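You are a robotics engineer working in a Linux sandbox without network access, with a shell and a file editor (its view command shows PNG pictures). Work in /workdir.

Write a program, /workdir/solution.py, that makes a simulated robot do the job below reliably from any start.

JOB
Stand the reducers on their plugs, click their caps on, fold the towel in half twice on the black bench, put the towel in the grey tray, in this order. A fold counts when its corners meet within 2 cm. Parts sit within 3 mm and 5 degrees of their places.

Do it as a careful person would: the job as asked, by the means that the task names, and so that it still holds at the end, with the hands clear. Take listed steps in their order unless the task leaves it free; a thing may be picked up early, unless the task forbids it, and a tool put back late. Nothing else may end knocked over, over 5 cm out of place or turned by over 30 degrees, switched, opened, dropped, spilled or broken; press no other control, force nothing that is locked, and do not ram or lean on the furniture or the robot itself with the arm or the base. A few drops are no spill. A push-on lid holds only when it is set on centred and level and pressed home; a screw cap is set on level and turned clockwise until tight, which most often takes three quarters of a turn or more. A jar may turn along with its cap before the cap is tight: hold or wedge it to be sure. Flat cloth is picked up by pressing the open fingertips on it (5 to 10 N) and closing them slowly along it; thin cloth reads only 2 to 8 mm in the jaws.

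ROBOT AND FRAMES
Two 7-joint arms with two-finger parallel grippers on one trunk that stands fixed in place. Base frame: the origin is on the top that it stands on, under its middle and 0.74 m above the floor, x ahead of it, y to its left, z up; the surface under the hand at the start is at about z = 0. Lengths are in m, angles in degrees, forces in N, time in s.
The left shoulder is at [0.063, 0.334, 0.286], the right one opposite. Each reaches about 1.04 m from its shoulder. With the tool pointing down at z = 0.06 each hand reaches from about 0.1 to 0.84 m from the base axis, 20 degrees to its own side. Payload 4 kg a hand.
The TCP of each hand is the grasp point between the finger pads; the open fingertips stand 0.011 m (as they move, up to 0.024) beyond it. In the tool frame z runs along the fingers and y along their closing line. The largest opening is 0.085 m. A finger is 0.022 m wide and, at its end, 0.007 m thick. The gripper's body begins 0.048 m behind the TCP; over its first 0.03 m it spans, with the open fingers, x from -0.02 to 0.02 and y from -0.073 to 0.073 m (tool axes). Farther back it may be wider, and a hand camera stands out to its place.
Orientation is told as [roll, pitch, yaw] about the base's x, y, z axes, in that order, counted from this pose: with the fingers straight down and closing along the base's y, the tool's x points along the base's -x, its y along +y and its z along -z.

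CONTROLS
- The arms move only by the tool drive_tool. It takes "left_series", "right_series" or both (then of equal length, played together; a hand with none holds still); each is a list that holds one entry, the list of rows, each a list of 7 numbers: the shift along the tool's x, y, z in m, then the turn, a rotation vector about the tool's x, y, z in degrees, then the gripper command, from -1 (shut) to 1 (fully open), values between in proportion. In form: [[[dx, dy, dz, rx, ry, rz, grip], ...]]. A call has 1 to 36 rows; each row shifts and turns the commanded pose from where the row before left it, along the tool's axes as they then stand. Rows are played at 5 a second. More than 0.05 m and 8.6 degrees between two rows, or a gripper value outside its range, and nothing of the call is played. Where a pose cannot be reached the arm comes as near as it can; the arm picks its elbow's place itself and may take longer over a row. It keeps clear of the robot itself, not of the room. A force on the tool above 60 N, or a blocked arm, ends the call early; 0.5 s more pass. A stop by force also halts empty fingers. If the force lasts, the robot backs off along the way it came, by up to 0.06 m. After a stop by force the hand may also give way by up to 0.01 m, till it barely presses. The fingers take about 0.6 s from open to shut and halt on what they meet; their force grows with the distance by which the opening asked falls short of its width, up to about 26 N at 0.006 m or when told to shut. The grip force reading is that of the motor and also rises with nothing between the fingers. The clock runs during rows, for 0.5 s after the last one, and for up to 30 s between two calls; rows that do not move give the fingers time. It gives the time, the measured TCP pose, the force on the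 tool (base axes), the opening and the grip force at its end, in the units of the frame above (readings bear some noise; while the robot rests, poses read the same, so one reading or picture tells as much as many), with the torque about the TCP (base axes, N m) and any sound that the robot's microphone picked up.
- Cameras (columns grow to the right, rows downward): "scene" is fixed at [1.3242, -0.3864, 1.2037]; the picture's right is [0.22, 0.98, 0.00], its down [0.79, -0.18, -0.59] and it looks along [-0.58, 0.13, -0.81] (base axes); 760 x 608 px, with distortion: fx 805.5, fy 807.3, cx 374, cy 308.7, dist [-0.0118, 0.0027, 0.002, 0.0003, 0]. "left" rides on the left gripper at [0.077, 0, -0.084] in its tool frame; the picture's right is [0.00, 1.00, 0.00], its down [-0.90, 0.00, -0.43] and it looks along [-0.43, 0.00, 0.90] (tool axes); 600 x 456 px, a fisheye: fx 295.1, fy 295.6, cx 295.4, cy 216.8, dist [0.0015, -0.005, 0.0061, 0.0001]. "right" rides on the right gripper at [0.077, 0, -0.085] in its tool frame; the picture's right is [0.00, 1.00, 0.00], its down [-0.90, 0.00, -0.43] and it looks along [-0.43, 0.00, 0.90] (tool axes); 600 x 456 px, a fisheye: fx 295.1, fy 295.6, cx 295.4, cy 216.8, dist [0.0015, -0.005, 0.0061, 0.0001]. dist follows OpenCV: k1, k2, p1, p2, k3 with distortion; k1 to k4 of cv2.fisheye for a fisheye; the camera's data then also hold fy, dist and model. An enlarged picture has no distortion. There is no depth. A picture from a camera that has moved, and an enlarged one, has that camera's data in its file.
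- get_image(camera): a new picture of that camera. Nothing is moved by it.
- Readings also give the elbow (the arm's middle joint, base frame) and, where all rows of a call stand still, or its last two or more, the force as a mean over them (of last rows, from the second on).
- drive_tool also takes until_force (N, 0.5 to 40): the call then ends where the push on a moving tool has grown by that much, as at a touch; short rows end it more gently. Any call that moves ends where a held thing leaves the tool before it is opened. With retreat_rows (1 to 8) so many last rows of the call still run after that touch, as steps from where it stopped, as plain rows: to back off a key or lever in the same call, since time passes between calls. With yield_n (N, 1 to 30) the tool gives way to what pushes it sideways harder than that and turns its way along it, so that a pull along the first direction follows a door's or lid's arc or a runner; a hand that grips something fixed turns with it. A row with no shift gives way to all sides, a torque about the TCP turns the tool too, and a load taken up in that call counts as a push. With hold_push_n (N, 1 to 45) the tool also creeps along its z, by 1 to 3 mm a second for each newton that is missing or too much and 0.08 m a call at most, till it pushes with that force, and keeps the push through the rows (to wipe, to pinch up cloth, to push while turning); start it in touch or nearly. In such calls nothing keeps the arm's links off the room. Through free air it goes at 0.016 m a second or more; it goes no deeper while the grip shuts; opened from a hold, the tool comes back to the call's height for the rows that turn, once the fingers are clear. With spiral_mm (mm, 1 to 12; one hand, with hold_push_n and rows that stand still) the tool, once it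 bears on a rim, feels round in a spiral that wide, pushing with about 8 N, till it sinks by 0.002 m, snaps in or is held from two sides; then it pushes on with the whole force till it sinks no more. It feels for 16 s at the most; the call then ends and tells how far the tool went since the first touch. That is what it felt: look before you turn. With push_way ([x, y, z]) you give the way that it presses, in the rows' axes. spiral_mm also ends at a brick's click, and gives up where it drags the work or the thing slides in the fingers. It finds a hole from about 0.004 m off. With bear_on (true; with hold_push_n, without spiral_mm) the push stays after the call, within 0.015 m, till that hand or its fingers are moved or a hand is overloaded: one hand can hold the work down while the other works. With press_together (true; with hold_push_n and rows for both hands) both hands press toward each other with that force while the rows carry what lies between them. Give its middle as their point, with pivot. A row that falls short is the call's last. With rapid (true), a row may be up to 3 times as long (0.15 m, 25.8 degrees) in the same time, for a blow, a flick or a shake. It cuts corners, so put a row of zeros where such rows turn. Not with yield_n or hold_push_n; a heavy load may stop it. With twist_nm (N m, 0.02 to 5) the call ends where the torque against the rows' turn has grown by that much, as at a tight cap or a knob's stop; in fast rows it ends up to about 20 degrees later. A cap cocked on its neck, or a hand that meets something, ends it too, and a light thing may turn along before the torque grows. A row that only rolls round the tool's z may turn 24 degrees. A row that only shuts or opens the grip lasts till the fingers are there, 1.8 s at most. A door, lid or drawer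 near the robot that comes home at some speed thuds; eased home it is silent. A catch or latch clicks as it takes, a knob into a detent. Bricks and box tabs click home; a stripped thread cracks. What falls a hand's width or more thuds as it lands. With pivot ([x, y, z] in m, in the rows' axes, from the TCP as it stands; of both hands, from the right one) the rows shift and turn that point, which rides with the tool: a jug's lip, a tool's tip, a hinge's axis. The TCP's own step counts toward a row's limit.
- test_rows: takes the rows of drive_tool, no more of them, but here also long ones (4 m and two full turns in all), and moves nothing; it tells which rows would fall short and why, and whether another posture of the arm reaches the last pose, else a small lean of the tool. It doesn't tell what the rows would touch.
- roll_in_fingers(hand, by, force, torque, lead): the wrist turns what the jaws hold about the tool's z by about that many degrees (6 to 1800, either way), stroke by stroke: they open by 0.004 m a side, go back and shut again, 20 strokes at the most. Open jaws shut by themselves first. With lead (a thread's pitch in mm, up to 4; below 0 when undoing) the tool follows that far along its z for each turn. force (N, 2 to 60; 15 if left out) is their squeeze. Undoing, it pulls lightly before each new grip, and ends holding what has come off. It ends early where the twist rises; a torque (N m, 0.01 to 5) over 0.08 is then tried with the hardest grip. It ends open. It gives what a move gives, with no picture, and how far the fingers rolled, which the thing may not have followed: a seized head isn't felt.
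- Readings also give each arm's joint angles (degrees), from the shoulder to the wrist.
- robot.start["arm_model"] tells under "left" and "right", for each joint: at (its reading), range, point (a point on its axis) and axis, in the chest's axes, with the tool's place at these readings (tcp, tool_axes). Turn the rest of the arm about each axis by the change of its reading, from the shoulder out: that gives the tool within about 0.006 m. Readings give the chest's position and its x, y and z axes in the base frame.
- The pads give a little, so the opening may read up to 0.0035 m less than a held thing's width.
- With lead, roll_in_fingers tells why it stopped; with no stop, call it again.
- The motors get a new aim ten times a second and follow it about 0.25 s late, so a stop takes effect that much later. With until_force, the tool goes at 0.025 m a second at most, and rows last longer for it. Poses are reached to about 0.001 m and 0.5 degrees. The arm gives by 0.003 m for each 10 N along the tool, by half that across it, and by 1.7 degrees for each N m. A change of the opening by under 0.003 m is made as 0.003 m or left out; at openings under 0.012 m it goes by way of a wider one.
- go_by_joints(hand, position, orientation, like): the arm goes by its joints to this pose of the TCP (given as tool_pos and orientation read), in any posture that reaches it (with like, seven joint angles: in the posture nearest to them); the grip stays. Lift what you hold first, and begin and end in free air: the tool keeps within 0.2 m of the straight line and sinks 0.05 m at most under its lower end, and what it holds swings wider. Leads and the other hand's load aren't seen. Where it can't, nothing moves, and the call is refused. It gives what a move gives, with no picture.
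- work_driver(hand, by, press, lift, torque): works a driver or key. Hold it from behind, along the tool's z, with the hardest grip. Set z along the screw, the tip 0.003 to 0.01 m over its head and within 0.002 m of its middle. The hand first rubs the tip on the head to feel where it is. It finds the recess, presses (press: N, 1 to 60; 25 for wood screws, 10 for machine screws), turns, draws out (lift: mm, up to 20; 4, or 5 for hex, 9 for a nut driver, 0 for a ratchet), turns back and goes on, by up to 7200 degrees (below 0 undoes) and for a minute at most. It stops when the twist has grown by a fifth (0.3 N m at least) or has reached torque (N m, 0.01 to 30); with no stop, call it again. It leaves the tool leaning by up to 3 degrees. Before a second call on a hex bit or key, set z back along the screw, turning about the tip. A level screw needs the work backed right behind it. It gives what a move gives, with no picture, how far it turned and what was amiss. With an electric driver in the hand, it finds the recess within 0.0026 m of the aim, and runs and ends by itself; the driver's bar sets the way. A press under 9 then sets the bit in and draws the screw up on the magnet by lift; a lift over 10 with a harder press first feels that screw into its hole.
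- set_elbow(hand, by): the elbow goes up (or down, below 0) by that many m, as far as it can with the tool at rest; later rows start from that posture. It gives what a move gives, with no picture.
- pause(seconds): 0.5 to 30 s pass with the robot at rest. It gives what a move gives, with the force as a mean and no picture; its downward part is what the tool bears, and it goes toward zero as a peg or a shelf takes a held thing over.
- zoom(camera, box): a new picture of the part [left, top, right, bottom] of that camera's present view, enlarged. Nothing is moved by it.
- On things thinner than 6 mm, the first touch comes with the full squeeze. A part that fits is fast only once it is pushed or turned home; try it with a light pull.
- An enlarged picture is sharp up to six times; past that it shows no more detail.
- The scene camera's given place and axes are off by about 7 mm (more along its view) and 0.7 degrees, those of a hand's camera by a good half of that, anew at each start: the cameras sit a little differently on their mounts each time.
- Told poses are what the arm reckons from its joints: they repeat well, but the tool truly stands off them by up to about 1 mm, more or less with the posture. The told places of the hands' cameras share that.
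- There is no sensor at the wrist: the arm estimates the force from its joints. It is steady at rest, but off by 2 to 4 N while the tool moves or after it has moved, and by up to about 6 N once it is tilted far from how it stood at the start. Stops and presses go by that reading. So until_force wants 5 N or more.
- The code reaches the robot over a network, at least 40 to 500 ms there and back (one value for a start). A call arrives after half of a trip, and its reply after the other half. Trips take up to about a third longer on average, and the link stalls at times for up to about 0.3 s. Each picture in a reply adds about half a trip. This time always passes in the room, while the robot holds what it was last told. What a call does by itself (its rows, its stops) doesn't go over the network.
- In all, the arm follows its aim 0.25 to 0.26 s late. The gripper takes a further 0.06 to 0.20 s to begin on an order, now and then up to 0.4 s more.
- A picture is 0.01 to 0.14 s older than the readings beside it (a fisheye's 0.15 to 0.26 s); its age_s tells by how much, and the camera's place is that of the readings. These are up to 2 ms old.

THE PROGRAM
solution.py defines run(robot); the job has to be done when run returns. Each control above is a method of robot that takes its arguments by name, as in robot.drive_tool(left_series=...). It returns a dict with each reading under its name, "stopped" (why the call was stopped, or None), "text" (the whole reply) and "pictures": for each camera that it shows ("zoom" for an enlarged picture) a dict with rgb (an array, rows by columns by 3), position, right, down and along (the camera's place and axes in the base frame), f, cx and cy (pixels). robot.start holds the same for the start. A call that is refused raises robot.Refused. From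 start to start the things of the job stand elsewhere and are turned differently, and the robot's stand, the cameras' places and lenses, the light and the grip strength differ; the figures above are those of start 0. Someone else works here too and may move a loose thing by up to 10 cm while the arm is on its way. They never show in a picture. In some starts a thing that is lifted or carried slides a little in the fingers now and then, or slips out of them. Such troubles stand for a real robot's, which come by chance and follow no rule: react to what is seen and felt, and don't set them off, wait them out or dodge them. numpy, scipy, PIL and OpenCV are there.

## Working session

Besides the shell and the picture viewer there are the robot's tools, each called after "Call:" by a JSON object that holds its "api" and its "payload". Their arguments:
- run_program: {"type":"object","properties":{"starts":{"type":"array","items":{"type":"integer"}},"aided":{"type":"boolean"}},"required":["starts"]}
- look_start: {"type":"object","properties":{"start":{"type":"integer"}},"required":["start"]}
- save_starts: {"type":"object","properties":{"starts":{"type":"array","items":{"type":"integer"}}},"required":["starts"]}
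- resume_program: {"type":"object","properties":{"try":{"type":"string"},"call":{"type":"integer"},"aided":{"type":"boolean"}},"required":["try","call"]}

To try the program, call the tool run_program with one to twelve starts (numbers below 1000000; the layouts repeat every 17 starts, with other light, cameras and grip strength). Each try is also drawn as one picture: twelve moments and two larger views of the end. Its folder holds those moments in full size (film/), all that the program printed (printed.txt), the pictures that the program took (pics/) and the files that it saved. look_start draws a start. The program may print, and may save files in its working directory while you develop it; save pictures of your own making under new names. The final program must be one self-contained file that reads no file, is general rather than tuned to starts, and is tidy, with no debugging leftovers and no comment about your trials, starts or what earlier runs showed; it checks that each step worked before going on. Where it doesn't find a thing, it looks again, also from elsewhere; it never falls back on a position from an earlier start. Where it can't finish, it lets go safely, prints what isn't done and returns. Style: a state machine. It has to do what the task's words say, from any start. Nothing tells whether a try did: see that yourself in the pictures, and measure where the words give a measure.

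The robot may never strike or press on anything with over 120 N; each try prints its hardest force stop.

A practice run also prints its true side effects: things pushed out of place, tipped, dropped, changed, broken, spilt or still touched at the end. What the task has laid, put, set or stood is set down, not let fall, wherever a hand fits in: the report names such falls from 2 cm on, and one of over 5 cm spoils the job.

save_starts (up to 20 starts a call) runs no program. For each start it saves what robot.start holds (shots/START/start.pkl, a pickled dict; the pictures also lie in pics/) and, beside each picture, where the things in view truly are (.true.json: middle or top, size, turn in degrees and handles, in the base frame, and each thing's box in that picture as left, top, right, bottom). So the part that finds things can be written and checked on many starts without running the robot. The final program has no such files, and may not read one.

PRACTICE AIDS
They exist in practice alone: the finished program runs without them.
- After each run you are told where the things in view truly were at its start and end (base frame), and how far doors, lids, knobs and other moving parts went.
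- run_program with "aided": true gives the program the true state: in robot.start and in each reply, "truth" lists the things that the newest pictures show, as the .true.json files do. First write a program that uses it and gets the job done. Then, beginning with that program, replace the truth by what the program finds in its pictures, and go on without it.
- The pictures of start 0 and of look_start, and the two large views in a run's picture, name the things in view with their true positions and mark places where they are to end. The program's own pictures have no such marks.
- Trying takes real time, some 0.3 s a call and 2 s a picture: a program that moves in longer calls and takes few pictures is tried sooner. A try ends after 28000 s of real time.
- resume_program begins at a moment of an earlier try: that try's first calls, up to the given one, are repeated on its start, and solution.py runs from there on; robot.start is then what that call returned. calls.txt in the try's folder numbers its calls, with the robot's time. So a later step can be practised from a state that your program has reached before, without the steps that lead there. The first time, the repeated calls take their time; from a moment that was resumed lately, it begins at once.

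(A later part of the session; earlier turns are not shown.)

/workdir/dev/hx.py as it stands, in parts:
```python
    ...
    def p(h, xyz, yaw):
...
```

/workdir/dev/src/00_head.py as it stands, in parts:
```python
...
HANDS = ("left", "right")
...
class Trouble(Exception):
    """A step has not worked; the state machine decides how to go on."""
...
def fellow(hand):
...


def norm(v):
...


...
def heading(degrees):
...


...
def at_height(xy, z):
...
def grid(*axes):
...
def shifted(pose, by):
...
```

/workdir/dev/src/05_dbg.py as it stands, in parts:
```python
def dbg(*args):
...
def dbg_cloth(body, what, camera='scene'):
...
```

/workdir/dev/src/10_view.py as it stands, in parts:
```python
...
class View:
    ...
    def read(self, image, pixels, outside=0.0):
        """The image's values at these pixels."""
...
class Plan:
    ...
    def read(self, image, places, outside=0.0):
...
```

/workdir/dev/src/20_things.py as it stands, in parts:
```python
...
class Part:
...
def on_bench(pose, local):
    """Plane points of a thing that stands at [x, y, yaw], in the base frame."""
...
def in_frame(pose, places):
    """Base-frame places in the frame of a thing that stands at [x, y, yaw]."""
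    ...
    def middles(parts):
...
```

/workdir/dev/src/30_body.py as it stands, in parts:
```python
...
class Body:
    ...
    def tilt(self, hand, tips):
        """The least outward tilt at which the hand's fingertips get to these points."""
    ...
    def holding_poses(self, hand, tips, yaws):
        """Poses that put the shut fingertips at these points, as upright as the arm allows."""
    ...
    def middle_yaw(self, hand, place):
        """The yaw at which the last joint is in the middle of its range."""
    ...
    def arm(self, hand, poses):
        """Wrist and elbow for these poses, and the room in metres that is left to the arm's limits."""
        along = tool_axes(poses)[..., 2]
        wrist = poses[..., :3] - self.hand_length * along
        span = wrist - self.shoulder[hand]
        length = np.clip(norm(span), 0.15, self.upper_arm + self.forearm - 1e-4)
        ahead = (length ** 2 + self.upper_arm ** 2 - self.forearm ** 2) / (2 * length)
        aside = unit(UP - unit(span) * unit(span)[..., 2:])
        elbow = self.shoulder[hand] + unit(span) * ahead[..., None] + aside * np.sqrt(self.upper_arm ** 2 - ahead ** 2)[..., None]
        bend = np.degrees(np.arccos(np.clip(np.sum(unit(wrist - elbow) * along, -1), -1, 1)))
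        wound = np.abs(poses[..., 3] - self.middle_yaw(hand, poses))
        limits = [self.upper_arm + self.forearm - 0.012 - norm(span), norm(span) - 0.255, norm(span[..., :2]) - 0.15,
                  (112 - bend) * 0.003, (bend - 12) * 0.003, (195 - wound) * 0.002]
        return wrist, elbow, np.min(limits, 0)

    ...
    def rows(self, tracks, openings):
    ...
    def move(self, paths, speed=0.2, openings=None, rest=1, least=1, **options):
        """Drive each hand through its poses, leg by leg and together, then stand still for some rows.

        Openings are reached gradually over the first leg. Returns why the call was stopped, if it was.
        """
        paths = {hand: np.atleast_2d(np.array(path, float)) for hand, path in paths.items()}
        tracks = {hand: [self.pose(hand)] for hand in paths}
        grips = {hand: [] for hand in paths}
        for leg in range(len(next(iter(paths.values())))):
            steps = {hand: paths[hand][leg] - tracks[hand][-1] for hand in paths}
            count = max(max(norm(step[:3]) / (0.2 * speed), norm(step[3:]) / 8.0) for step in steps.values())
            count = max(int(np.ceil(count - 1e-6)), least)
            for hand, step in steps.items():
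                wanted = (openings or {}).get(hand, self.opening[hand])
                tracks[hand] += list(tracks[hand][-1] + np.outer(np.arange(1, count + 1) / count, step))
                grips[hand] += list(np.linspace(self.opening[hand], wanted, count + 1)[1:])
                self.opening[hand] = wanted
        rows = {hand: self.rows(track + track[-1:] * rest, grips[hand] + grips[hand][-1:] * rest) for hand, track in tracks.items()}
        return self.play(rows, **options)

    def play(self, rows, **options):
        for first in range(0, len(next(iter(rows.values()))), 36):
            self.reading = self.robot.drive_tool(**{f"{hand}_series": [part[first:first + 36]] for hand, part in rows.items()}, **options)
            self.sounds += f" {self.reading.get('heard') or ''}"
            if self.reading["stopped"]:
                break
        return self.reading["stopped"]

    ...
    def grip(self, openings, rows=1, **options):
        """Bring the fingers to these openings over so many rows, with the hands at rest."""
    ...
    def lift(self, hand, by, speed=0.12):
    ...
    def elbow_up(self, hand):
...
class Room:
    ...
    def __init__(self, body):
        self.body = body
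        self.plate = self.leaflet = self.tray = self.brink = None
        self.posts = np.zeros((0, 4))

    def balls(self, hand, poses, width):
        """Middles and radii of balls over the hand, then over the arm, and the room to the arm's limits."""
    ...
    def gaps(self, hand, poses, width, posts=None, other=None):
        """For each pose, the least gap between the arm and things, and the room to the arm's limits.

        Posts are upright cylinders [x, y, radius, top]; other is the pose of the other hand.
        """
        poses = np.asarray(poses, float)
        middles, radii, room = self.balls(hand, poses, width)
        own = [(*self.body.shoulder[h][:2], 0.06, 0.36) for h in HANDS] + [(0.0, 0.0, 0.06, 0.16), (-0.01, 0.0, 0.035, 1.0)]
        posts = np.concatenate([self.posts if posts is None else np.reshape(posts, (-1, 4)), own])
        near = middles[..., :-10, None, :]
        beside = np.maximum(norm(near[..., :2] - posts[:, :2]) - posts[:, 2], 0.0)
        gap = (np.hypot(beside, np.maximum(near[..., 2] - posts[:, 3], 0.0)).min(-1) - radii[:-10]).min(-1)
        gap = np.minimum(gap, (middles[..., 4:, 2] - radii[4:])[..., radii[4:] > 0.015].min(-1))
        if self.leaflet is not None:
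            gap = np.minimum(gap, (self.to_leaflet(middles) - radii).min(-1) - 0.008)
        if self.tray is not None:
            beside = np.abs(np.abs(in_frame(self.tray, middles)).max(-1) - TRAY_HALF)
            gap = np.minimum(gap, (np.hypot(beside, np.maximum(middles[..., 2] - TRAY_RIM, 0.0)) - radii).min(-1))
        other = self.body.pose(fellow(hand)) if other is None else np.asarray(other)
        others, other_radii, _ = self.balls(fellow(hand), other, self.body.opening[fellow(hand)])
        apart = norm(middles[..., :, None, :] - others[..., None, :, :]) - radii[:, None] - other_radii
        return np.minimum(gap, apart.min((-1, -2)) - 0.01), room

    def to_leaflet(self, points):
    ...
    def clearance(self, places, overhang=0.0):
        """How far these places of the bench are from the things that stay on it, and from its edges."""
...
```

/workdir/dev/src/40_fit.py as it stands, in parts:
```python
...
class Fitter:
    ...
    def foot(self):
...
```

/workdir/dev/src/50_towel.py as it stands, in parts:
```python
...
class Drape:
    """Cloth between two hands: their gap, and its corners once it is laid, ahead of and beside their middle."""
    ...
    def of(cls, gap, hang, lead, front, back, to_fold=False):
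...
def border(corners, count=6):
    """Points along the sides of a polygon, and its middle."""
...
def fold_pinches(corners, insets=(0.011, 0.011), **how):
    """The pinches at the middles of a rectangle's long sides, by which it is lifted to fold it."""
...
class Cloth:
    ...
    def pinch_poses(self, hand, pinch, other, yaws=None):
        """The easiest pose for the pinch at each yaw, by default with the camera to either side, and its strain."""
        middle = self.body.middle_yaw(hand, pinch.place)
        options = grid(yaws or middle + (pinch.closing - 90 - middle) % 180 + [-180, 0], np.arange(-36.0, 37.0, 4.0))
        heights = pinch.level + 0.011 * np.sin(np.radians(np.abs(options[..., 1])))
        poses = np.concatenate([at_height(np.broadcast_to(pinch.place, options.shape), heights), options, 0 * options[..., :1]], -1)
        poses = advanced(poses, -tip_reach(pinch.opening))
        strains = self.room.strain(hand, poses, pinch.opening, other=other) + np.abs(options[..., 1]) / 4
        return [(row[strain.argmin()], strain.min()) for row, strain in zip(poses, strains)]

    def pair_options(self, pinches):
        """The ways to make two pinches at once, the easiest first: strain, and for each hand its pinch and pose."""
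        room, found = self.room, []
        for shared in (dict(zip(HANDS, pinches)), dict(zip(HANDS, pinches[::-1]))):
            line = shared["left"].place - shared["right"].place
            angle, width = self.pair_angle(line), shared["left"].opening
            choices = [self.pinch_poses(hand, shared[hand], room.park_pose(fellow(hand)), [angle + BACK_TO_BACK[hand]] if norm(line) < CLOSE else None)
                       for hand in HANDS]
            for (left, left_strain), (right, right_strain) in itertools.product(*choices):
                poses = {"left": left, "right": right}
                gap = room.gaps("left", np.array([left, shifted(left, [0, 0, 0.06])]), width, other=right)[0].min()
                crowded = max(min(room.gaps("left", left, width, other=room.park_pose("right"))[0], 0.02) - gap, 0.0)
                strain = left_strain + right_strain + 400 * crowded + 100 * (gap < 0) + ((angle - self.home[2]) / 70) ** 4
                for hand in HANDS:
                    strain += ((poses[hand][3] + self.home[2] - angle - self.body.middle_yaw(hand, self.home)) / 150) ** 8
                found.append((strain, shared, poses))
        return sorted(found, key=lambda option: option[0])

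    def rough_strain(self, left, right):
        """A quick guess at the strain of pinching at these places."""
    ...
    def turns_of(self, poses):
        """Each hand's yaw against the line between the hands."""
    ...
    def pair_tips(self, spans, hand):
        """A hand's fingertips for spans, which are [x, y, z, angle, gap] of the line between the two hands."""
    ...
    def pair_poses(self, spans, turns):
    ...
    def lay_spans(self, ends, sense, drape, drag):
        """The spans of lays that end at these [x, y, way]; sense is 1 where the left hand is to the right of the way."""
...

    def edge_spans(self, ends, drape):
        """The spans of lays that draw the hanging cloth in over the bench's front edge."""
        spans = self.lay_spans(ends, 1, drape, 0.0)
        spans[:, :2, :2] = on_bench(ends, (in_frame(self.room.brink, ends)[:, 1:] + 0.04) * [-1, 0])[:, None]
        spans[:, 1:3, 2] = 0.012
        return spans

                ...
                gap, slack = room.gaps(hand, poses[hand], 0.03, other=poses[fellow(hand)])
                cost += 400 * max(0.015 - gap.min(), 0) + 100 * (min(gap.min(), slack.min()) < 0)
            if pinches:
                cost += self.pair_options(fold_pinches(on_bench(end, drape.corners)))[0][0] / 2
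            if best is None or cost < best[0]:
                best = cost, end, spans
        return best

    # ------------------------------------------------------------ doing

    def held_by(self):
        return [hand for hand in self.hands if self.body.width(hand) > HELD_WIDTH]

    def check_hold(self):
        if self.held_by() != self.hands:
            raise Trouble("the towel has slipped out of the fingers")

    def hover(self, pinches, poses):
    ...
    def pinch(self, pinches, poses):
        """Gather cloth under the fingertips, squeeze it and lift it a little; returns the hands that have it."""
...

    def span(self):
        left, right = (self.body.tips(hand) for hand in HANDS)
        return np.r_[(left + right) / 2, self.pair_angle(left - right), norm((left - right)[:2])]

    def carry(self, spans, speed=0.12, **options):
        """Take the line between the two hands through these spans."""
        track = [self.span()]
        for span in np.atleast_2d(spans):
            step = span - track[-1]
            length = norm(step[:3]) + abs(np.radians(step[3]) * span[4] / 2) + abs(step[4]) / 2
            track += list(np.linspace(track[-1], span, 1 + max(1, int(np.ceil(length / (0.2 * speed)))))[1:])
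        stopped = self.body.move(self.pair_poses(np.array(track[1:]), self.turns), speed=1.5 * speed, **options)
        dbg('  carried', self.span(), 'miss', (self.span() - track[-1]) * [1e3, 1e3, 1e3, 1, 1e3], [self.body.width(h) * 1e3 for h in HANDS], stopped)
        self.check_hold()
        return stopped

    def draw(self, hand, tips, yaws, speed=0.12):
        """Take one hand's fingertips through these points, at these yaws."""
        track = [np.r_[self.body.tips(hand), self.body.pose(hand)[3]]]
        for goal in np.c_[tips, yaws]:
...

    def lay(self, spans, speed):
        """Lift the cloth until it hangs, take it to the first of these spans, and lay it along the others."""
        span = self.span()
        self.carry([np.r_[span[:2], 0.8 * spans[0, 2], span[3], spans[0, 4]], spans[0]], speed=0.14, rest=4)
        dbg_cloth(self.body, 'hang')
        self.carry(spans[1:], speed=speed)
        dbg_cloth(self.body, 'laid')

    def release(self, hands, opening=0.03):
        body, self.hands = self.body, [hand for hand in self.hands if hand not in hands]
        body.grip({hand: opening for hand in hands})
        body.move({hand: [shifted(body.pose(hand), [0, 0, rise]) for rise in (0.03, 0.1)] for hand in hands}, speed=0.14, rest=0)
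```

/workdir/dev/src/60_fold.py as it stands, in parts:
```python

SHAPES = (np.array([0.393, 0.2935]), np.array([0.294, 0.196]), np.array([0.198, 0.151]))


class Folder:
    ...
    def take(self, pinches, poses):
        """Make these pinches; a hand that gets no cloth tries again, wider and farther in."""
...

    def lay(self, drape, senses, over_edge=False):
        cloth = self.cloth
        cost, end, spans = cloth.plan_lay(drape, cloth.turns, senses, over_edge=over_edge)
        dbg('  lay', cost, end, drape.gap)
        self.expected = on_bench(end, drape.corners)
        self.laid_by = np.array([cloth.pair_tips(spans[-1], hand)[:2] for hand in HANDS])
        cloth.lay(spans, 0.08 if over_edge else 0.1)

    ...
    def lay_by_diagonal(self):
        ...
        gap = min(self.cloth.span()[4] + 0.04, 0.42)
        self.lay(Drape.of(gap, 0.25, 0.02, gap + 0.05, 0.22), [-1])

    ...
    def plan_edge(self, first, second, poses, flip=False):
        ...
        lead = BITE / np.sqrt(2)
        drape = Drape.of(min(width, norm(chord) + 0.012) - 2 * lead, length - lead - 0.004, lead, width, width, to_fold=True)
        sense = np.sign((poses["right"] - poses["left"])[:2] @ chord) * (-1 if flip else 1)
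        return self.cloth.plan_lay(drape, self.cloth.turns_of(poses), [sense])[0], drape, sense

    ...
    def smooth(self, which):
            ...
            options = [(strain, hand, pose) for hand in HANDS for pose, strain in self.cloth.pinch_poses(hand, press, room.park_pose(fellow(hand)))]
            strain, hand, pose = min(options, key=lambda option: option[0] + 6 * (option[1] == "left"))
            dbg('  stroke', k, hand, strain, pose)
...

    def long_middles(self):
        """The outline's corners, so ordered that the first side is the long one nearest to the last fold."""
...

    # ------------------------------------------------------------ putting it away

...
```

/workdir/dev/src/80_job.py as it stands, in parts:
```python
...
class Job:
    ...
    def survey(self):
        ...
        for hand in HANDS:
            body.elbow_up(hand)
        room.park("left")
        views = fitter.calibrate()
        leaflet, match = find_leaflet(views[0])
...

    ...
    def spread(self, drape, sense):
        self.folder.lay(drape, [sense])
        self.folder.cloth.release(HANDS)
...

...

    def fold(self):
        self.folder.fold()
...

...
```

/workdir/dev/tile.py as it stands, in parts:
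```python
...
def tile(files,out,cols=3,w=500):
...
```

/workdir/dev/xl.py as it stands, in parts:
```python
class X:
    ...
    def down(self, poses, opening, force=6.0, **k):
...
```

```bash
cd /workdir; cp -r dev/src dev/src_bak1; python3 - <<'EOF'
import re
def sub(path, old, new, count=1):
    s=open(path).read()
    assert s.count(old)>=1, (path, old[:60])
    open(path,'w').write(s.replace(old,new,count))
B='dev/src/30_body.py'; T='dev/src/50_towel.py'; F='dev/src/60_fold.py'; J='dev/src/80_job.py'

# ---- reach model
sub(B,"(195 - wound) * 0.002]","(182 - wound) * 0.002]")
sub(B,"""        apart = norm(middles[..., :, None, :] - others[..., None, :, :]) - radii[:, None] - other_radii
        return np.minimum(gap, apart.min((-1, -2)) - 0.01), room
""","""        apart = norm(middles[..., :, None, :] - others[..., None, :, :]) - radii[:, None] - other_radii - 0.01
        apart[..., -10:, :] -= self.wariness
        apart[..., :-10, -10:] -= self.wariness
        from_mast = norm(middles[..., -10:, :2] - own[-1][:2]).min(-1) - 0.1
        return np.minimum(np.minimum(gap, from_mast), apart.min((-1, -2))), room
""")
sub(B,"""        self.posts = np.zeros((0, 4))
""","""        self.posts = np.zeros((0, 4))
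        self.wariness = 0.02
""")
sub(B,'''        """Drive each hand through its poses, leg by leg and together, then stand still for some rows.''','''        """Drive each hand through its poses, leg by leg and together, then stand still for some rows.''')
sub(B,'''    def play(self, rows, **options):''','''    def reaches(self, paths):
        """Whether the arms can go through these poses from where they are."""
        series = {f"{hand}_series": [self.rows([self.pose(hand), *path], [self.opening[hand]] * len(path))] for hand, path in paths.items()}
        try:
            return "every row is in reach" in self.robot.test_rows(**series)["text"]
        except self.robot.Refused:
            return False

    def play(self, rows, **options):''')
sub(B,'''            body.elbow_up(hand)
        raise Trouble(f"the {hand} hand doesn't get to its place")
''','''            dbg('  short', hand, miss, stopped, body.reading['text'][:300])
            body.elbow_up(hand)
            for stuck in (fellow(hand), hand):
                if stuck == hand or body.width(stuck) > 0.02:
                    self.ease(stuck)
        raise Trouble(f"the {hand} hand doesn't get to its place")

    def ease(self, hand):
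        """Take a hand out of a tight spot, by short steps toward more room."""
        body = self.body
        for _ in range(5):
            steps = shifted(np.tile(body.pose(hand), (18, 1)), 0.04 * grid([-1, 0, 1], [-1, 0, 1], [0, 0.6]).reshape(-1, 3))
            slack = np.minimum(*self.gaps(hand, steps, body.width(hand)))
            stay = 8
            better = [k for k in np.argsort(-slack)[:8] if slack[k] > slack[stay] + 0.002]
            step = next((k for k in better if body.reaches({hand: steps[k:k + 1]})), None) if slack[stay] < 0.04 else None
            dbg('  ease', hand, slack[stay], step)
            if step is None:
                return
            body.move({hand: steps[step]}, speed=0.1)
''')

# ---- cloth
sub(T,'''        strains = self.room.strain(hand, poses, pinch.opening, other=other) + np.abs(options[..., 1]) / 4
        return [(row[strain.argmin()], strain.min()) for row, strain in zip(poses, strains)]
''','''        strains = self.room.strain(hand, poses, pinch.opening, other=other) + np.abs(options[..., 1]) / 4
        lifted = self.body.holding_poses(hand, np.tile(at_height(pinch.place, 0.16), (len(options), 1)), options[:, 0, 0])
        strains += 1500 * np.maximum(0.005 - self.room.gaps(hand, lifted, 0.0, other=other)[0], 0.0)[:, None]
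        return [(row[strain.argmin()], strain.min()) for row, strain in zip(poses, strains)]
''')
sub(T,'''                gap = room.gaps("left", np.array([left, shifted(left, [0, 0, 0.06])]), width, other=right)[0].min()
''','''                gap = room.gaps("left", np.array([left, shifted(left, [0, 0, 0.06]), shifted(left, [0, 0, 0.12])]), width,
                                other=np.array([right, right, shifted(right, [0, 0, 0.12])]))[0].min()
''')
s=open(T).read()
a=s.index("    def edge_spans("); b=s.index("    # ------------------------------------------------------------ doing")
s=s[:a]+'''    def edge_spans(self, ends, slant, drape):
        """The spans of lays that draw the hanging cloth in over the bench's front edge, at first with this slant to it."""
        spans = self.lay_spans(ends, 1, drape, 0.0)
        way = (ends[:, 2] + self.home[2] + 90 + slant) / 2
        depth = in_frame(self.room.brink, ends)[:, 1] + 0.04 + drape.gap / 2 * abs(np.sin(np.radians(slant)))
        spans[:, :2, :2] = (ends[:, :2] - heading(way) * (depth / np.sin(np.radians(way - self.home[2])))[:, None])[:, None]
        spans[:, :2, 3] = self.home[2] + slant
        spans[:, 1:3, 2] = 0.012
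        return spans

    def lay_costs(self, ends, spans, drape, turns):
        """A quick guess at the strain of these lays, and of the pinches that follow them."""
        body, room = self.body, self.room
        cost = 3 * norm(ends[:, :2] - self.home[:2])
        for hand in HANDS:
            tips = self.pair_tips(spans, hand)
            wound = np.abs(spans[..., 3] + turns[hand] - body.middle_yaw(hand, tips)).max(1)
            balls, radii, _ = room.balls(hand, body.holding_poses(hand, tips[:, -1], spans[:, -1, 3] + turns[hand]), 0.03)
            crowded = np.maximum(0.03 - (room.to_leaflet(balls) - radii).min(1), 0)
            cramped = sum(np.maximum(0.19 - norm(tips[:, -1, :2] - foot[:2]), 0) for foot in body.shoulder.values())
            cost += (np.abs(body.tilt(hand, tips)).max(1) / 25) ** 3 + (wound / 140) ** 8 + 400 * crowded + 100 * cramped
        if drape.to_fold:
            first, second = (on_bench(ends, pinch.place) for pinch in fold_pinches(drape.corners))
            cost += np.minimum(self.rough_strain(first, second), self.rough_strain(second, first)) / 2
        return cost

    def roomy_ends(self, way, drape):
        """Ends [x, y, way] of lays that leave room round the cloth, and a cost for the lack of it."""
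        ends = np.c_[self.places, np.full(len(self.places), way)]
        clear = self.room.clearance(on_bench(ends[:, None], border(drape.corners))).min(1)
        roomy = np.argsort(norm(ends[:, :2] - self.home[:2]) - 20 * np.minimum(clear, 0.04))[:200]
        return ends[roomy], 60 * np.maximum(0.05 - clear[roomy], 0) + 400 * np.maximum(0.015 - clear[roomy], 0)

    def plan_lay(self, drape, turns, sense, drag=0.04):
        """The strain, the end [x, y, way] and the spans of the easiest lay from above."""
        swept = np.linspace(drape.corners[0], drape.corners[3], 6) - [drag + 0.02, 0]
        lays = []
        for turn in np.arange(-90.0, 91.0, 7.5):
            ends, cost = self.roomy_ends(self.home[2] + turn + 90 * sense, drape)
            behind = self.room.clearance(on_bench(ends[:, None], swept), overhang=0.03).min(1)
            lays.append((cost + 150 * np.maximum(0.01 - behind, 0) + (turn / 80) ** 2, ends, self.lay_spans(ends, sense, drape, drag)))
        return self.easiest(lays, drape, turns)

    def plan_edge_lay(self, drape, turns):
        """The strain, the end [x, y, way] and the spans of the easiest lay over the bench's front edge."""
        lays = []
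        for slant, turn in itertools.product((0.0, -8.0, 8.0, -16.0), (0.0, -20.0, 10.0, 20.0, 30.0) if drape.to_fold else (0.0,)):
            ends, cost = self.roomy_ends(self.home[2] + slant + turn + 90, drape)
            spans = self.edge_spans(ends, slant, drape)
            swept = np.linspace(spans[:, 1], spans[:, -1], 5, axis=1)
            swept[..., 4] = 2 * drape.corners[2, 1]
            beside = np.min([self.room.clearance(self.pair_tips(swept, hand)[..., :2], overhang=1.0).min(1) for hand in HANDS], 0)
            lays.append((cost + 300 * np.maximum(0.025 - beside, 0) + (slant / 10) ** 2 + (turn / 25) ** 2, ends, spans))
        return self.easiest(lays, drape, turns)

    def easiest(self, lays, drape, turns):
        """The best of these sets of lays, each given as costs, ends and spans."""
        found, best = [], None
        for cost, ends, spans in lays:
            cost = cost + self.lay_costs(ends, spans, drape, turns)
            found.append((cost.min(), ends[cost.argmin()], spans[cost.argmin()]))
        for cost, end, spans in sorted(found, key=lambda lay: lay[0])[:12]:
            if best and best[0] < cost:
                break
            cost += self.span_strain(np.r_[spans, [spans[1:3].mean(0), shifted(spans[-1], [0, 0, 0.12])]], turns)
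            if drape.to_fold:
                cost += self.pair_options(fold_pinches(on_bench(end, drape.corners), (0.01, 0.024)))[0][0] / 2
            if best is None or cost < best[0]:
                best = cost, end, spans
        return best

    def span_strain(self, spans, turns):
        """How near the arms come to things, to each other and to their limits at these spans."""
        poses, strain = self.pair_poses(spans, turns), 0.0
        for hand in HANDS:
            gap, slack = (each.min() for each in self.room.gaps(hand, poses[hand], 0.03, other=poses[fellow(hand)]))
            strain += 400 * max(0.015 - gap, 0) + 400 * max(-slack, 0) + 50 * (min(gap, slack) < 0)
        return strain

'''+s[b:]
a=s.index("    def carry(self, spans"); b=s.index("    def draw(self")
s=s[:a]+'''    def track(self, spans, step):
        """Spans that lead in even steps from the present one through these."""
        track = [self.span()]
        for span in spans:
            change = span - track[-1]
            length = norm(change[:3]) + abs(np.radians(change[3]) * span[4] / 2) + abs(change[4]) / 2
            track += list(np.linspace(track[-1], span, 1 + max(1, int(np.ceil(length / step))))[1:])
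        return np.array(track[1:])

    def carry(self, spans, speed, **options):
        """Take the line between the two hands through these spans."""
        stopped = self.body.move(self.pair_poses(self.track(spans, 0.2 * speed), self.turns), speed=1.5 * speed, **options)
        miss = self.span() - spans[-1]
        dbg('  carried', self.span(), 'miss', miss * [1e3, 1e3, 1e3, 1, 1e3], [self.body.width(h) * 1e3 for h in HANDS], stopped)
        self.check_hold()
        if norm(miss[:3]) > 0.02:
            raise Trouble("the arms don't get where the towel is to go")

'''+s[b:]
a=s.index("    def lay(self, spans"); b=s.index("    def release(")
s=s[:a]+'''    def lay(self, spans, speed):
        """Lift the cloth until it hangs, take it to the first of these spans, and lay it along the others."""
        span, first = self.span(), spans[0]
        ways = []
        for shift, turn, rise in itertools.product((0.0, 0.35, 0.7), (0.0, 0.5, 1.0), (0.8, 0.4)):
            between = span + [shift, shift, rise, turn, 1.0] * (first - span)
            ways.append((self.span_strain(self.track([between, first], 0.06), self.turns) + 2 * shift + turn + 4 * (0.8 - rise), between))
        ways = [between for _, between in sorted(ways, key=lambda way: way[0])]
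        between = next((way for way in ways[:8] if self.body.reaches(self.pair_poses(self.track([way, first], 0.06)[:36], self.turns))), ways[0])
        dbg('  via', between, [k for k, way in enumerate(ways) if way is between])
        self.carry([between, first], 0.14, rest=4)
        dbg_cloth(self.body, 'hang')
        self.carry(spans[1:], speed)
        dbg_cloth(self.body, 'laid')

'''+s[b:]
s=s.replace('''    def span(self):''','''    def unpinch(self, hand, pinch, pose):
        """Set a pinch down and spread its cloth again."""
        body = self.body
        self.hands = [other for other in self.hands if other != hand]
        body.move({hand: shifted(pose, [0, 0, 0.003])}, speed=0.06, rest=0)
        body.grip({hand: 0.012}, rest=0)
        body.stay([hand], 3, hold_push_n=8.0)
        body.grip({hand: pinch.opening}, rows=6, hold_push_n=8.0, rest=0)
        body.lift(hand, 0.02)

    def span(self):''')
open(T,'w').write(s)

sub(F,'''    def lay(self, drape, senses, over_edge=False):
        cloth = self.cloth
        cost, end, spans = cloth.plan_lay(drape, cloth.turns, senses, over_edge=over_edge)
''','''    def lay(self, drape, sense=None):
        """Lay the cloth that both hands hold: from above in this sense, or else over the bench's front edge."""
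        cloth = self.cloth
        cost, end, spans = cloth.plan_lay(drape, cloth.turns, sense) if sense else cloth.plan_edge_lay(drape, cloth.turns)
''')
sub(F,"cloth.lay(spans, 0.08 if over_edge else 0.1)","cloth.lay(spans, 0.1 if sense else 0.08)")
sub(F,"gap + 0.05, 0.22), [-1])","gap + 0.05, 0.22), -1)")
sub(F,"self.cloth.turns_of(poses), [sense])[0]","self.cloth.turns_of(poses), sense)[0]")
sub(F,"norm(chord) + 0.012) - 2 * lead,","norm(chord) + 0.012) - 2 * lead - 0.003,")
sub(J,"self.folder.lay(drape, [sense])","self.folder.lay(drape, sense)")
s=open(F).read()
a=s.index("    def fold(self):"); b=s.index("    # ------------------------------------------------------------ putting it away")
s=s[:a]+'''    def take_both_layers(self, pinches, poses, closed):
        """Pinch the half-folded towel: first at its closed edge, which raises a ridge in both layers, then at the open one."""
        body, cloth, hand = self.body, self.cloth, fellow(closed)
        cloth.hover(pinches, poses)
        self.take({closed: pinches[closed]}, {closed: poses[closed]})
        for aside in (0.0, 0.004, -0.004, 0.002, -0.002):
            pose = shifted(poses[hand], aside * heading(pinches[hand].closing))
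            cloth.pinch(pinches, {hand: pose})
            body.stay([hand], 1)
            dbg('  layers', aside * 1e3, body.width(hand) * 1e3)
            dbg_cloth(self.body, 'pinch', hand)
            if TWO_LAYERS[0] < body.width(hand) < TWO_LAYERS[1]:
                return
            cloth.unpinch(hand, pinches[hand], pose)
        raise Trouble("the fingers don't get both layers of the towel")

    def fold(self):
        """Lift the towel by the middles of its long sides, so that its halves hang together, and lay it down."""
        cloth, second = self.cloth, self.folds == 1
        corners = self.long_middles()
        pinches = fold_pinches(corners, (0.01, 0.024), opening=0.053, gathered=0.01, rise=0.0015) if second else fold_pinches(corners)
        length, width = SHAPES[self.folds]
        lead = 0.022 if second else 0.018
        drape = Drape.of(norm(pinches[0].place - pinches[1].place) + (-0.002 if second else 0.002), length / 2 - lead, lead, width, width, to_fold=not second)
        plans = []
        for strain, shared, poses in cloth.pair_options(pinches)[:3]:
            if not plans or strain < min(plan[0] for plan in plans):
                plans.append((strain + cloth.plan_edge_lay(drape, cloth.turns_of(poses))[0], shared, poses))
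        cost, shared, poses = min(plans, key=lambda plan: plan[0])
        dbg('  fold', [p[0] for p in plans], poses['left'], poses['right'])
        if second:
            self.take_both_layers(shared, poses, next(hand for hand in HANDS if shared[hand] is pinches[0]))
        else:
            self.take(shared, poses)
        self.lay(drape)
        cloth.release(HANDS, 0.04 if second else 0.03)
        self.folds += 1

'''+s[b:]
s=s.replace("np.array([0.198, 0.151]))\n","np.array([0.198, 0.151]))\nTWO_LAYERS = (0.0034, 0.0065)\n")
s=s.replace("option[0] + 6 * (option[1] == \"left\"))","option[0] + 10 * (option[1] == \"left\"))")
open(F,'w').write(s)
EOF
cat dev/t_lay.py | head -40; cat dev/src/20_things.py; sed -n 100,218p dev/src/10_view.py
```

```text
exec(open('/workdir/dev/t_map.py').read().split("if __name__")[0])
np.set_printoptions(linewidth=200, suppress=True, precision=3)
ims = []
for n in map(int, sys.argv[1:]):
    body, room = setup(n); cloth = Cloth(body, room)
    h = cloth.home[2]
    cases = [('short in', Drape.of(0.254, 0.372, 0.02, 0.294, 0.294, True), [1], {'left': 135, 'right': 45 }),
             ('short out', Drape.of(0.254, 0.372, 0.02, 0.294, 0.294, True), [-1], {'left': 45, 'right': 135}),
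             ('long in', Drape.of(0.348, 0.273, 0.02, 0.39, 0.39, True), [1], {'left': -45, 'right': 45}),
             ('long out', Drape.of(0.348, 0.273, 0.02, 0.39, 0.39, True), [-1], {'left': 45, 'right': 135}),
             ('diag', Drape.of(0.43, 0.24, 0.02, 0.48, 0.2), [1, -1], {'left': 0, 'right': 0}),
             ('fold', Drape.of(0.27, 0.195, 0.0, 0.294, 0.294, True), [1, -1], {'left': 0, 'right': 0})]
    for name, drape, senses, turns in cases:
        t = time.time(); best = None
        for a, b in itertools.product((0, 180, -180), repeat=2):
            T = {'left': turns['left'] + a, 'right': turns['right'] + b}
            if max(abs(T[k] + h - body.middle_yaw(k, cloth.home[:2])) for k in HANDS) > 135: continue
            t = time.time(); r = cloth.plan_lay(drape, T, senses); dt = time.time() - t
            if best is None or r[0] < best[0][0]: best = r, T, dt
        (cost, end, spans), T, dt = best
        im, px = canvas(body, room)
        cv2.polylines(im, [px(on_bench(end, drape.corners))], True, (0, 255, 0))
        for k, col in (('left', (255, 80, 80)), ('right', (80, 160, 255))):
            tips = cloth.pair_tips(spans, k); cv2.polylines(im, [px(tips)], False, col); cv2.circle(im, tuple(px(tips[-1])), 4, col)
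        cv2.circle(im, tuple(px(cloth.home)), 3, (255, 255, 0))
        cv2.putText(im, '%d %s %.1f (%.1fs) %s' % (n, name, cost, dt, [int(np.abs(body.tilt(k, cloth.pair_tips(spans, k))).max()) for k in HANDS]), (75, 15), 0, 0.45, (255, 255, 0), 1)
        ims.append(im[:270, 70:390])
sheet(ims, 6)
# ---------------------------------------------------------------- the rigid things

@dataclass(frozen=True)
class Kind:
    """A round thing. Each outline is a colour measure, its sign outward, and (radius, height) circles."""
    name: str
    size: str
    radius: float
    height: float
    grip_width: float
    grip_height: float
    outlines: tuple
    colour: str = ""


def reducer_kind(size, foot, top, bore, height):
    outlines = (("bright", 0, ((top, height),)), ("bright", 1, ((bore, height),)), ("bright", -1, ((foot, 0.003),)))
    return Kind(f"{size} reducer", size, foot, height, 2 * top, height - 0.016, outlines)


def cap_kind(size, colour, radius):
    outlines = ((colour, -1, ((radius, 0.0), (radius, 0.0115))),)
    return Kind(f"{colour} cap", size, radius, 0.012, 2 * radius, 0.002, outlines, colour)


def plug_kind(size, radius):
    outlines = (("pale", -1, ((radius, 0.0), (radius, 0.0085), (radius - 0.0028, 0.012))),)
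    return Kind(f"{size} plug", size, radius, 0.012, 0.0, 0.0, outlines)


REDUCERS = {"large": reducer_kind("large", 0.0275, 0.0198, 0.0118, 0.045),
            "small": reducer_kind("small", 0.020, 0.0148, 0.0078, 0.040)}
CAPS = {"large": cap_kind("large", "red", 0.023), "small": cap_kind("small", "yellow", 0.0182)}
PLUGS = {"large": plug_kind("large", 0.0195), "small": plug_kind("small", 0.0115)}
PLATE_TOP = 0.012
PLATE_HALF = np.array([0.114, 0.070])
SEATS = [(size, np.array([x, y])) for size, y in (("large", -0.036), ("small", 0.036)) for x in (-0.075, 0.0, 0.075)]
LEAFLET_HALF = np.array([0.21, 0.0965])
LEAFLET_SLOPE = np.array([-0.134, 0.265])
BENCH_PART = ((0.0, -1.1), (1.1, 0.35))


@dataclass(eq=False)
class Part:
    kind: Kind
    place: np.ndarray
    score: float = 0.0
    level: float = 0.0


def on_bench(pose, local):
    """Plane points of a thing that stands at [x, y, yaw], in the base frame."""
    pose, local = np.asarray(pose, float), np.asarray(local, float)
    ahead = heading(pose[..., 2])
    return pose[..., :2] + local[..., :1] * ahead + local[..., 1:2] * across(ahead)


def in_frame(pose, places):
    """Base-frame places in the frame of a thing that stands at [x, y, yaw]."""
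    offset, ahead = np.asarray(places, float)[..., :2] - pose[:2], heading(pose[2])
    return np.stack([offset @ ahead, offset @ across(ahead)], -1)


def kind_edges(view, kind, foot, reach, axes=np.eye(3), outlines=None):
    """The edges of a round thing whose foot is about at this place."""
    found = []
    for measure, sign, circles in outlines or kind.outlines:
        points, normals = round_outline(view, circles, foot, axes)
        if kind in REDUCERS.values() and circles[0][1] < kind.height / 2:
            eye = (view.place - foot) @ axes
            hidden = np.zeros(len(points), bool)
            for radius, height in ((kind.grip_width / 2, kind.height), (0.8 * kind.radius, 0.016)):
                crossing = points + (eye - points) * (height - points[:, 2:]) / (eye[2] - points[:, 2:])
                hidden |= norm(crossing[:, :2]) < radius + 0.002
            points, normals = points[~hidden], normals[~hidden]
        if len(points):
            found.append(find_edges(view, measure, sign, points, foot + points @ axes.T, normals, reach))
    return found


def measure_upright(view, kind, place, level=0.0, doubt=0.004):
    """The exact place of an upright round thing that stands near this one, and how well it fits."""
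    fit = 0.0
    for reach in (max(doubt / view.pixel_size(at_height(place, level)), 2.5), 2.5, 2.0):
        edges = kind_edges(view, kind, at_height(place, level), reach)
        place, fit = fit_edges(edges, lambda xy, points: points + at_height(xy, level), place, [0.01, 0.01])
    return place, fit


def upright_score(view, plan, kind, level=0.0):
    """For each cell, how much the picture looks as if such a thing stood there."""
    blur = max(0.6, 0.4 * plan.step / view.pixel_size(at_height(plan.places.mean((0, 1)), 0.0)))
    scores = []
    for measure, sign, circles in kind.outlines:
        radius, height = np.mean(circles, 0)
        image, valid = plan.lay(view, level + height, cv2.GaussianBlur(view.colours[measure], (0, 0), blur), view.clear)
        scores.append(np.maximum(plan.ring_match(image, valid, radius, sign, 0.02), 0.0))
    return np.prod(scores, 0) ** (1 / len(scores))


def find_parts(view, plan, level=0.0):
    """The upright reducers and caps that the picture shows on this level."""
    found = []
    for kind in (*REDUCERS.values(), *CAPS.values()):
        for score, place in plan.peaks(upright_score(view, plan, kind, level), 0.4, 0.015)[:8]:
            if kind.colour:
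                inside = view.read(view.colours[kind.colour], view.project(at_height(place + 0.6 * kind.radius * ring(8), level + 0.008)))
                if np.median(inside) < 0.12:
                    continue
            place, fit = measure_upright(view, kind, place, level, doubt=0.003)
            if score * fit > 0.4:
                found.append(Part(kind, place, score * fit, level))
    kept = []
    for part in sorted(found, key=lambda p: -p.score):
        if all(norm(part.place - other.place) > 0.03 for other in kept):
            kept.append(part)
    return kept


def seat_place(plate, index):
    return on_bench(plate, SEATS[index][1])


def find_plate(view):
    """[x, y, yaw] of the blue plate, from its six plugs, or None."""
    plan = Plan(*BENCH_PART, 0.002)
    matches = {size: cv2.GaussianBlur(upright_score(view, plan, kind, PLATE_TOP), (0, 0), 1.0) for size, kind in PLUGS.items()}
    blue = plan.lay(view, PLATE_TOP, view.colours["blue"])[0]
    between = np.array([(x, y) for x in (-0.04, 0.04) for y in (-0.05, 0.0, 0.05)])
    best, plate = 0.25, None
    for _, middle in plan.peaks(matches["large"], 0.2, 0.02)[:30]:
        yaws = np.arange(0.0, 360.0, 1.5)
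        poses = np.c_[middle - SEATS[1][1][1] * across(heading(yaws)), yaws]
        score = np.mean([plan.read(matches[size], on_bench(poses, local)) for size, local in SEATS], 0)
        score *= np.mean(plan.read(blue, on_bench(poses[:, None], between)) > 0.08, 1)
        if score.max() > best:
            best, plate = score.max(), poses[score.argmax()]
    return plate


def plug_edges(view, plate, reach, seats=range(len(SEATS))):
    """The edges of the bare plugs, with their model points in the plate's frame."""
    axes = Rotation.from_euler("z", plate[2], degrees=True).as_matrix()
    found = []
    for index in seats:
        size, local = SEATS[index]
        edges = kind_edges(view, PLUGS[size], at_height(seat_place(plate, index), PLATE_TOP), reach, axes)[0]
        edges.points = edges.points + at_height(local, PLATE_TOP)
        found.append(edges)
    return found


def on_plate(plate, points):
    return at_height(on_bench(plate, points), points[:, 2])


def measure_plate(view, plate, seats=range(len(SEATS))):
    fit = 0.0
    for reach in (5.0, 3.0, 2.0):
        plate, fit = fit_edges(plug_edges(view, plate, reach, seats), on_plate, plate, [0.01, 0.01, 2.0])
    return plate, fit


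def calibrate_on_plate(views, plates):
    """The error of a hand camera's mount, the plate's pose and the fit, from views of the plugs from several sides."""
    spread = np.array([0.004] * 3 + [0.008] * 3 + [0.01, 0.01, 1.0])
    guess, steps = np.r_[np.zeros(6), plates[-1]], np.zeros(9)

    def misses(steps):
        values = guess + steps * spread
        for view in views:
            view.mount(values[:6])
        return np.concatenate([e.misses(on_plate(values[6:], e.points)) for e in edges] + [3 * steps])

    for reach in (7.0, 3.0, 2.0):
        edges = [e for view, plate in zip(views, plates) for e in plug_edges(view, plate, reach)]
        steps = least_squares(misses, steps, loss="soft_l1", f_scale=0.6).x
        fit = np.sum(np.abs(misses(steps)) < 1.2) / sum(e.sought for e in edges)
        values = guess + steps * spread
        plates = [values[6:]] * len(views)
    return values[:6], values[6:], fit


def calibrate_on_parts(view, seen, known):
    """The error of a camera's mount, from where its picture shows things whose places are known."""
    def middles(parts):
        return np.array([at_height(p.place, 0.7 * p.kind.height) for p in parts])

    offsets = [k.place - s.place for s in seen for k in known if s.kind == k.kind and norm(k.place - s.place) < 0.07]
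    if len(offsets) < 3:
        return None
    shift = max(offsets, key=lambda o: sum(norm(o - other) < 0.012 for other in offsets))
    pairs = [(s, k) for s in seen for k in known if s.kind == k.kind and norm(k.place - s.place - shift) < 0.02]
    if len(pairs) < 3:
        return None
    pixels = view.project(middles([s for s, _ in pairs]))
    points = middles([k for _, k in pairs])
    spread = np.array([0.004] * 3 + [0.008] * 3) * (1 if view.fisheye else 2)
    steps = least_squares(lambda s: np.r_[(view.mount(s * spread).project(points) - pixels).ravel(), 0.5 * s],
                          np.zeros(6), loss="soft_l1", f_scale=0.7).x
    return steps * spread


def measure_held(view, kind, foot):
    """Where the foot of a held part is, by how much the part has swung about the closing line, and the fit."""
    axes = view.tool[1]

    def swung(angle):
        return Rotation.from_rotvec(axes[:, 1] * angle, degrees=True).as_matrix()

    def placed(values, points):
        return foot + kind.height * UP + values[:3] + (points - kind.height * UP) @ swung(values[3]).T

    def refine(guess, spread):
        values, fit = guess, 0.0
        for reach in (6.0, 4.0, 2.5, 2.0):
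            edges = kind_edges(view, kind, placed(values, np.zeros(3)), reach, swung(values[3]))
            values, fit = fit_edges(edges, placed, guess, spread)
        return values, fit

    values, fit = refine(np.zeros(4), [0.003, 0.003, 0.0001, 0.1] if kind.colour else [0.003, 0.003, 0.001, 3.0])
    if fit < (0.42 if kind.colour else 0.6):
        slides = [0.004 * axes[:, 0], -0.004 * axes[:, 0], -0.004 * UP, -0.009 * UP]
        others = [refine(np.r_[slide, 0.0], [0.003, 0.003, 0.001, 3.0]) for slide in slides]
        values, fit = max([(values, fit)] + others, key=lambda found: found[1] - 20 * norm(found[0][:3]))
    return placed(values, np.zeros(3)), values[3], fit


def leaflet_points(leaflet, along, up):
    """Points of the leaflet's face, by their distance along its foot and their share of its height."""
    local = np.stack([along, -LEAFLET_HALF[1] - LEAFLET_SLOPE[0] * up], -1)
    places = on_bench(leaflet, local)
    return at_height(places, LEAFLET_SLOPE[1] * up)


def find_leaflet(view):
    """[x, y, yaw] of the standing leaflet, from its light sheet and its dark blue panel, and how well it fits."""
    bench = np.percentile(view.colours["bright"][view.clear > 0], 25)
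    paper = np.clip((view.colours["bright"] - bench - 0.15) / 0.25, 0, 1) * (np.abs(view.colours["pale"]) < 0.2)
    panel = np.clip(view.colours["blue"] / 0.15, 0, 1)
    spots = np.clip(np.maximum(view.colours["red"], view.colours["yellow"]) / 0.2, 0, 1)
    marks = [(paper, grid(np.linspace(-0.195, 0.195, 9), [0.035, 0.5]), 1.0),
             (paper, grid([-0.2, -0.1, 0.04, 0.2], [0.1, 0.25, 0.4]), 1.0),
             (paper, grid(np.linspace(-0.195, 0.195, 9), [-0.04]), -1.0),
             (panel, grid([0.062, 0.102, 0.146, 0.187], [0.1, 0.21, 0.355]), 1.5),
             (spots, grid([0.081, 0.124, 0.167], [0.14, 0.29]), 1.0)]

    def score(poses, blur):
        total = 0.0
        for image, where, weight in marks:
            where = where.reshape(-1, 2)
            pixels = view.project(leaflet_points(poses[:, None], where[:, 0], where[:, 1]))
            total = total + weight * view.read(cv2.GaussianBlur(image.astype(np.float32), (0, 0), blur), pixels).mean(1)
        return total

    poses = grid(np.arange(-0.2, 0.8, 0.016), np.arange(-1.0, 0.0, 0.016), np.arange(30.0, 200.0, 6.0)).reshape(-1, 3)
    first = view.read(cv2.GaussianBlur(panel, (0, 0), 5), view.project(leaflet_points(poses, np.array(0.124), np.array(0.22))))
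    poses = poses[first > 0.15]
    if not len(poses):
        return None, 0.0
    near = grid(*[np.linspace(-0.012, 0.012, 7)] * 2, np.linspace(-4, 4, 7)).reshape(-1, 3)
    poses = (poses[np.argsort(-score(poses, 3.0))[:12], None] + near).reshape(-1, 3)
    scores = score(poses, 1.0)
    return poses[scores.argmax()], float(scores.max())


        for spread in (0.2, 0.1, 0.05):
            near = shares[norm(shares - grey) < spread]
            grey = np.median(near, 0) if len(near) > 50 else grey
        r, g, b = np.moveaxis(rgb / grey.astype(np.float32), -1, 0)
        self.bright = (r + g + b) / 3
        level = self.bright + 15
        self.colours = {"red": (r - g - np.maximum(g - b, 0)) / level,
                        "yellow": (np.minimum(r, g) - b - np.abs(r - g) / 2) / level,
                        "green": (g - np.maximum(r, b - 0.3 * np.maximum(b - r, 0))) / level,
                        "blue": (b - np.maximum(r, 2 * g - b)) / level,
                        "pale": (r - b) / level,
                        "bright": np.log(level)}


class Plan:
    """A grid on the bench, on which pictures are laid out as seen from above."""

    def __init__(self, low, high, step):
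        self.low, self.step = np.array(low, float), step
        self.places = grid(np.arange(low[0], high[0], step), np.arange(low[1], high[1], step))

    @classmethod
    def around(cls, middle, half, step):
        return cls(np.array(middle[:2]) - half, np.array(middle[:2]) + half, step)

    def lay(self, view, z, *images):
        pixels = view.project(at_height(self.places, z)).astype(np.float32)
        return [cv2.remap(np.asarray(image, np.float32), pixels, None, cv2.INTER_LINEAR) for image in images]

    def place(self, cells):
        return self.low + np.asarray(cells, float) * self.step

    def cell(self, places):
        return (np.asarray(places, float)[..., :2] - self.low) / self.step

    def read(self, image, places, outside=0.0):
        cells = self.cell(places)
        values = ndimage.map_coordinates(image, cells.reshape(-1, 2).T, output=np.float32, order=1, cval=outside)
        return values.reshape(cells.shape[:-1])

    def peaks(self, score, least, apart):
        size = 2 * int(apart / self.step) + 1
        tops = (score >= cv2.dilate(score, np.ones((size, size), np.uint8))) & (score > least)
        return sorted(((float(score[tuple(c)]), self.place(c)) for c in np.argwhere(tops)), key=lambda peak: -peak[0])

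    def ring_match(self, image, valid, radius, sign, soft):
        """For every cell, the share of a circle round it along which the image has an edge.

        The sign is 1 for a rise outward, -1 for a fall and 0 for either; soft is the
        slope per cell that counts as half an edge.
        """
        slopes = [cv2.Sobel(image, cv2.CV_32F, dx, dy, scale=0.125) for dx, dy in ((0, 1), (1, 0))]
        size = np.hypot(*slopes)
        gx, gy = (slope * (valid > 0.99) / (size + soft) for slope in slopes)
        reach = int(radius / self.step) + 3
        offsets = grid(*[np.arange(-reach, reach + 1.0)] * 2)
        weight = np.exp(-0.5 * ((norm(offsets) - radius / self.step) / 0.7) ** 2)
        nx, ny = np.moveaxis(unit(offsets), -1, 0)
        if sign:
            terms = ((gx, sign * nx), (gy, sign * ny))
        else:
            scale = 1 / np.maximum(np.hypot(gx, gy), 1e-6)
            terms = (((gx * gx - gy * gy) * scale, nx * nx - ny * ny), (2 * gx * gy * scale, 2 * nx * ny))
        return sum(cv2.filter2D(part.astype(np.float32), -1, kernel * weight / weight.sum()) for part, kernel in terms)


@dataclass
class Edges:
    """Points of a model's outline, and the edges that a picture shows beside them."""
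    view: View
    points: np.ndarray
    normals: np.ndarray
    pixels: np.ndarray
    sought: int

    def misses(self, points):
        """Pixels by which the model's points miss their edges when they stand at these places."""
        return np.sum((self.view.project(points) - self.pixels) * self.normals, -1)


def find_edges(view, measure, sign, points, places, normals, reach):
    """Seek an edge of a colour measure within reach pixels of each model point, along its normal."""
    steps = np.arange(-reach - 1.5, reach + 1.6, 0.5)
    start = view.project(places)
    line = start[:, None] + normals[:, None] * steps[:, None]
    visible = view.read(view.clear, line).min(1) > 0.99
    slope = ndimage.gaussian_filter1d(view.read(view.colours[measure], line), 1.3, axis=1, order=1)
    slope = slope * sign if sign else np.abs(slope)
    best = 2 + (slope * np.exp(-0.5 * (steps / (1.2 * reach)) ** 2))[:, 2:-2].argmax(1)
    before, top, after = (slope[np.arange(len(best)), best + k] for k in (-1, 0, 1))
    offset = steps[best] + np.clip(0.25 * (before - after) / np.minimum(before - 2 * top + after, -1e-9), -0.5, 0.5)
    good = visible & (top > 0.012) & (np.abs(offset) < reach)
    return Edges(view, points[good], normals[good], (start + normals * offset[:, None])[good], int(visible.sum()))


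def round_outline(view, circles, foot, axes):
    """Points and normals of the outline of a round body, given by (radius, height) circles."""
    points = np.concatenate([at_height(radius * ring(96), height) for radius, height in circles])
    normals = ring(40)
    return points[np.argmax(view.project(foot + points @ axes.T) @ normals.T, 0)], normals


def fit_edges(edges, placed, guess, spread):
    """The parameters that lay the outlines on their edges, and the share of the outlines that then fits.

    placed(parameters, points) tells where model points stand; spread is how far each
    parameter is expected to lie from the guess.
    """
    guess, spread = np.asarray(guess, float), np.asarray(spread, float)

    def misses(parameters):
        return np.concatenate([e.misses(placed(parameters, e.points)) for e in edges])

    steps = least_squares(lambda s: np.r_[misses(guess + s * spread), 0.5 * s], np.zeros(len(guess)),
                          loss="soft_l1", f_scale=0.4, max_nfev=20).x
    found = guess + steps * spread
    return found, np.sum(np.abs(misses(found)) < 1.2) / max(sum(e.sought for e in edges), 30)
```

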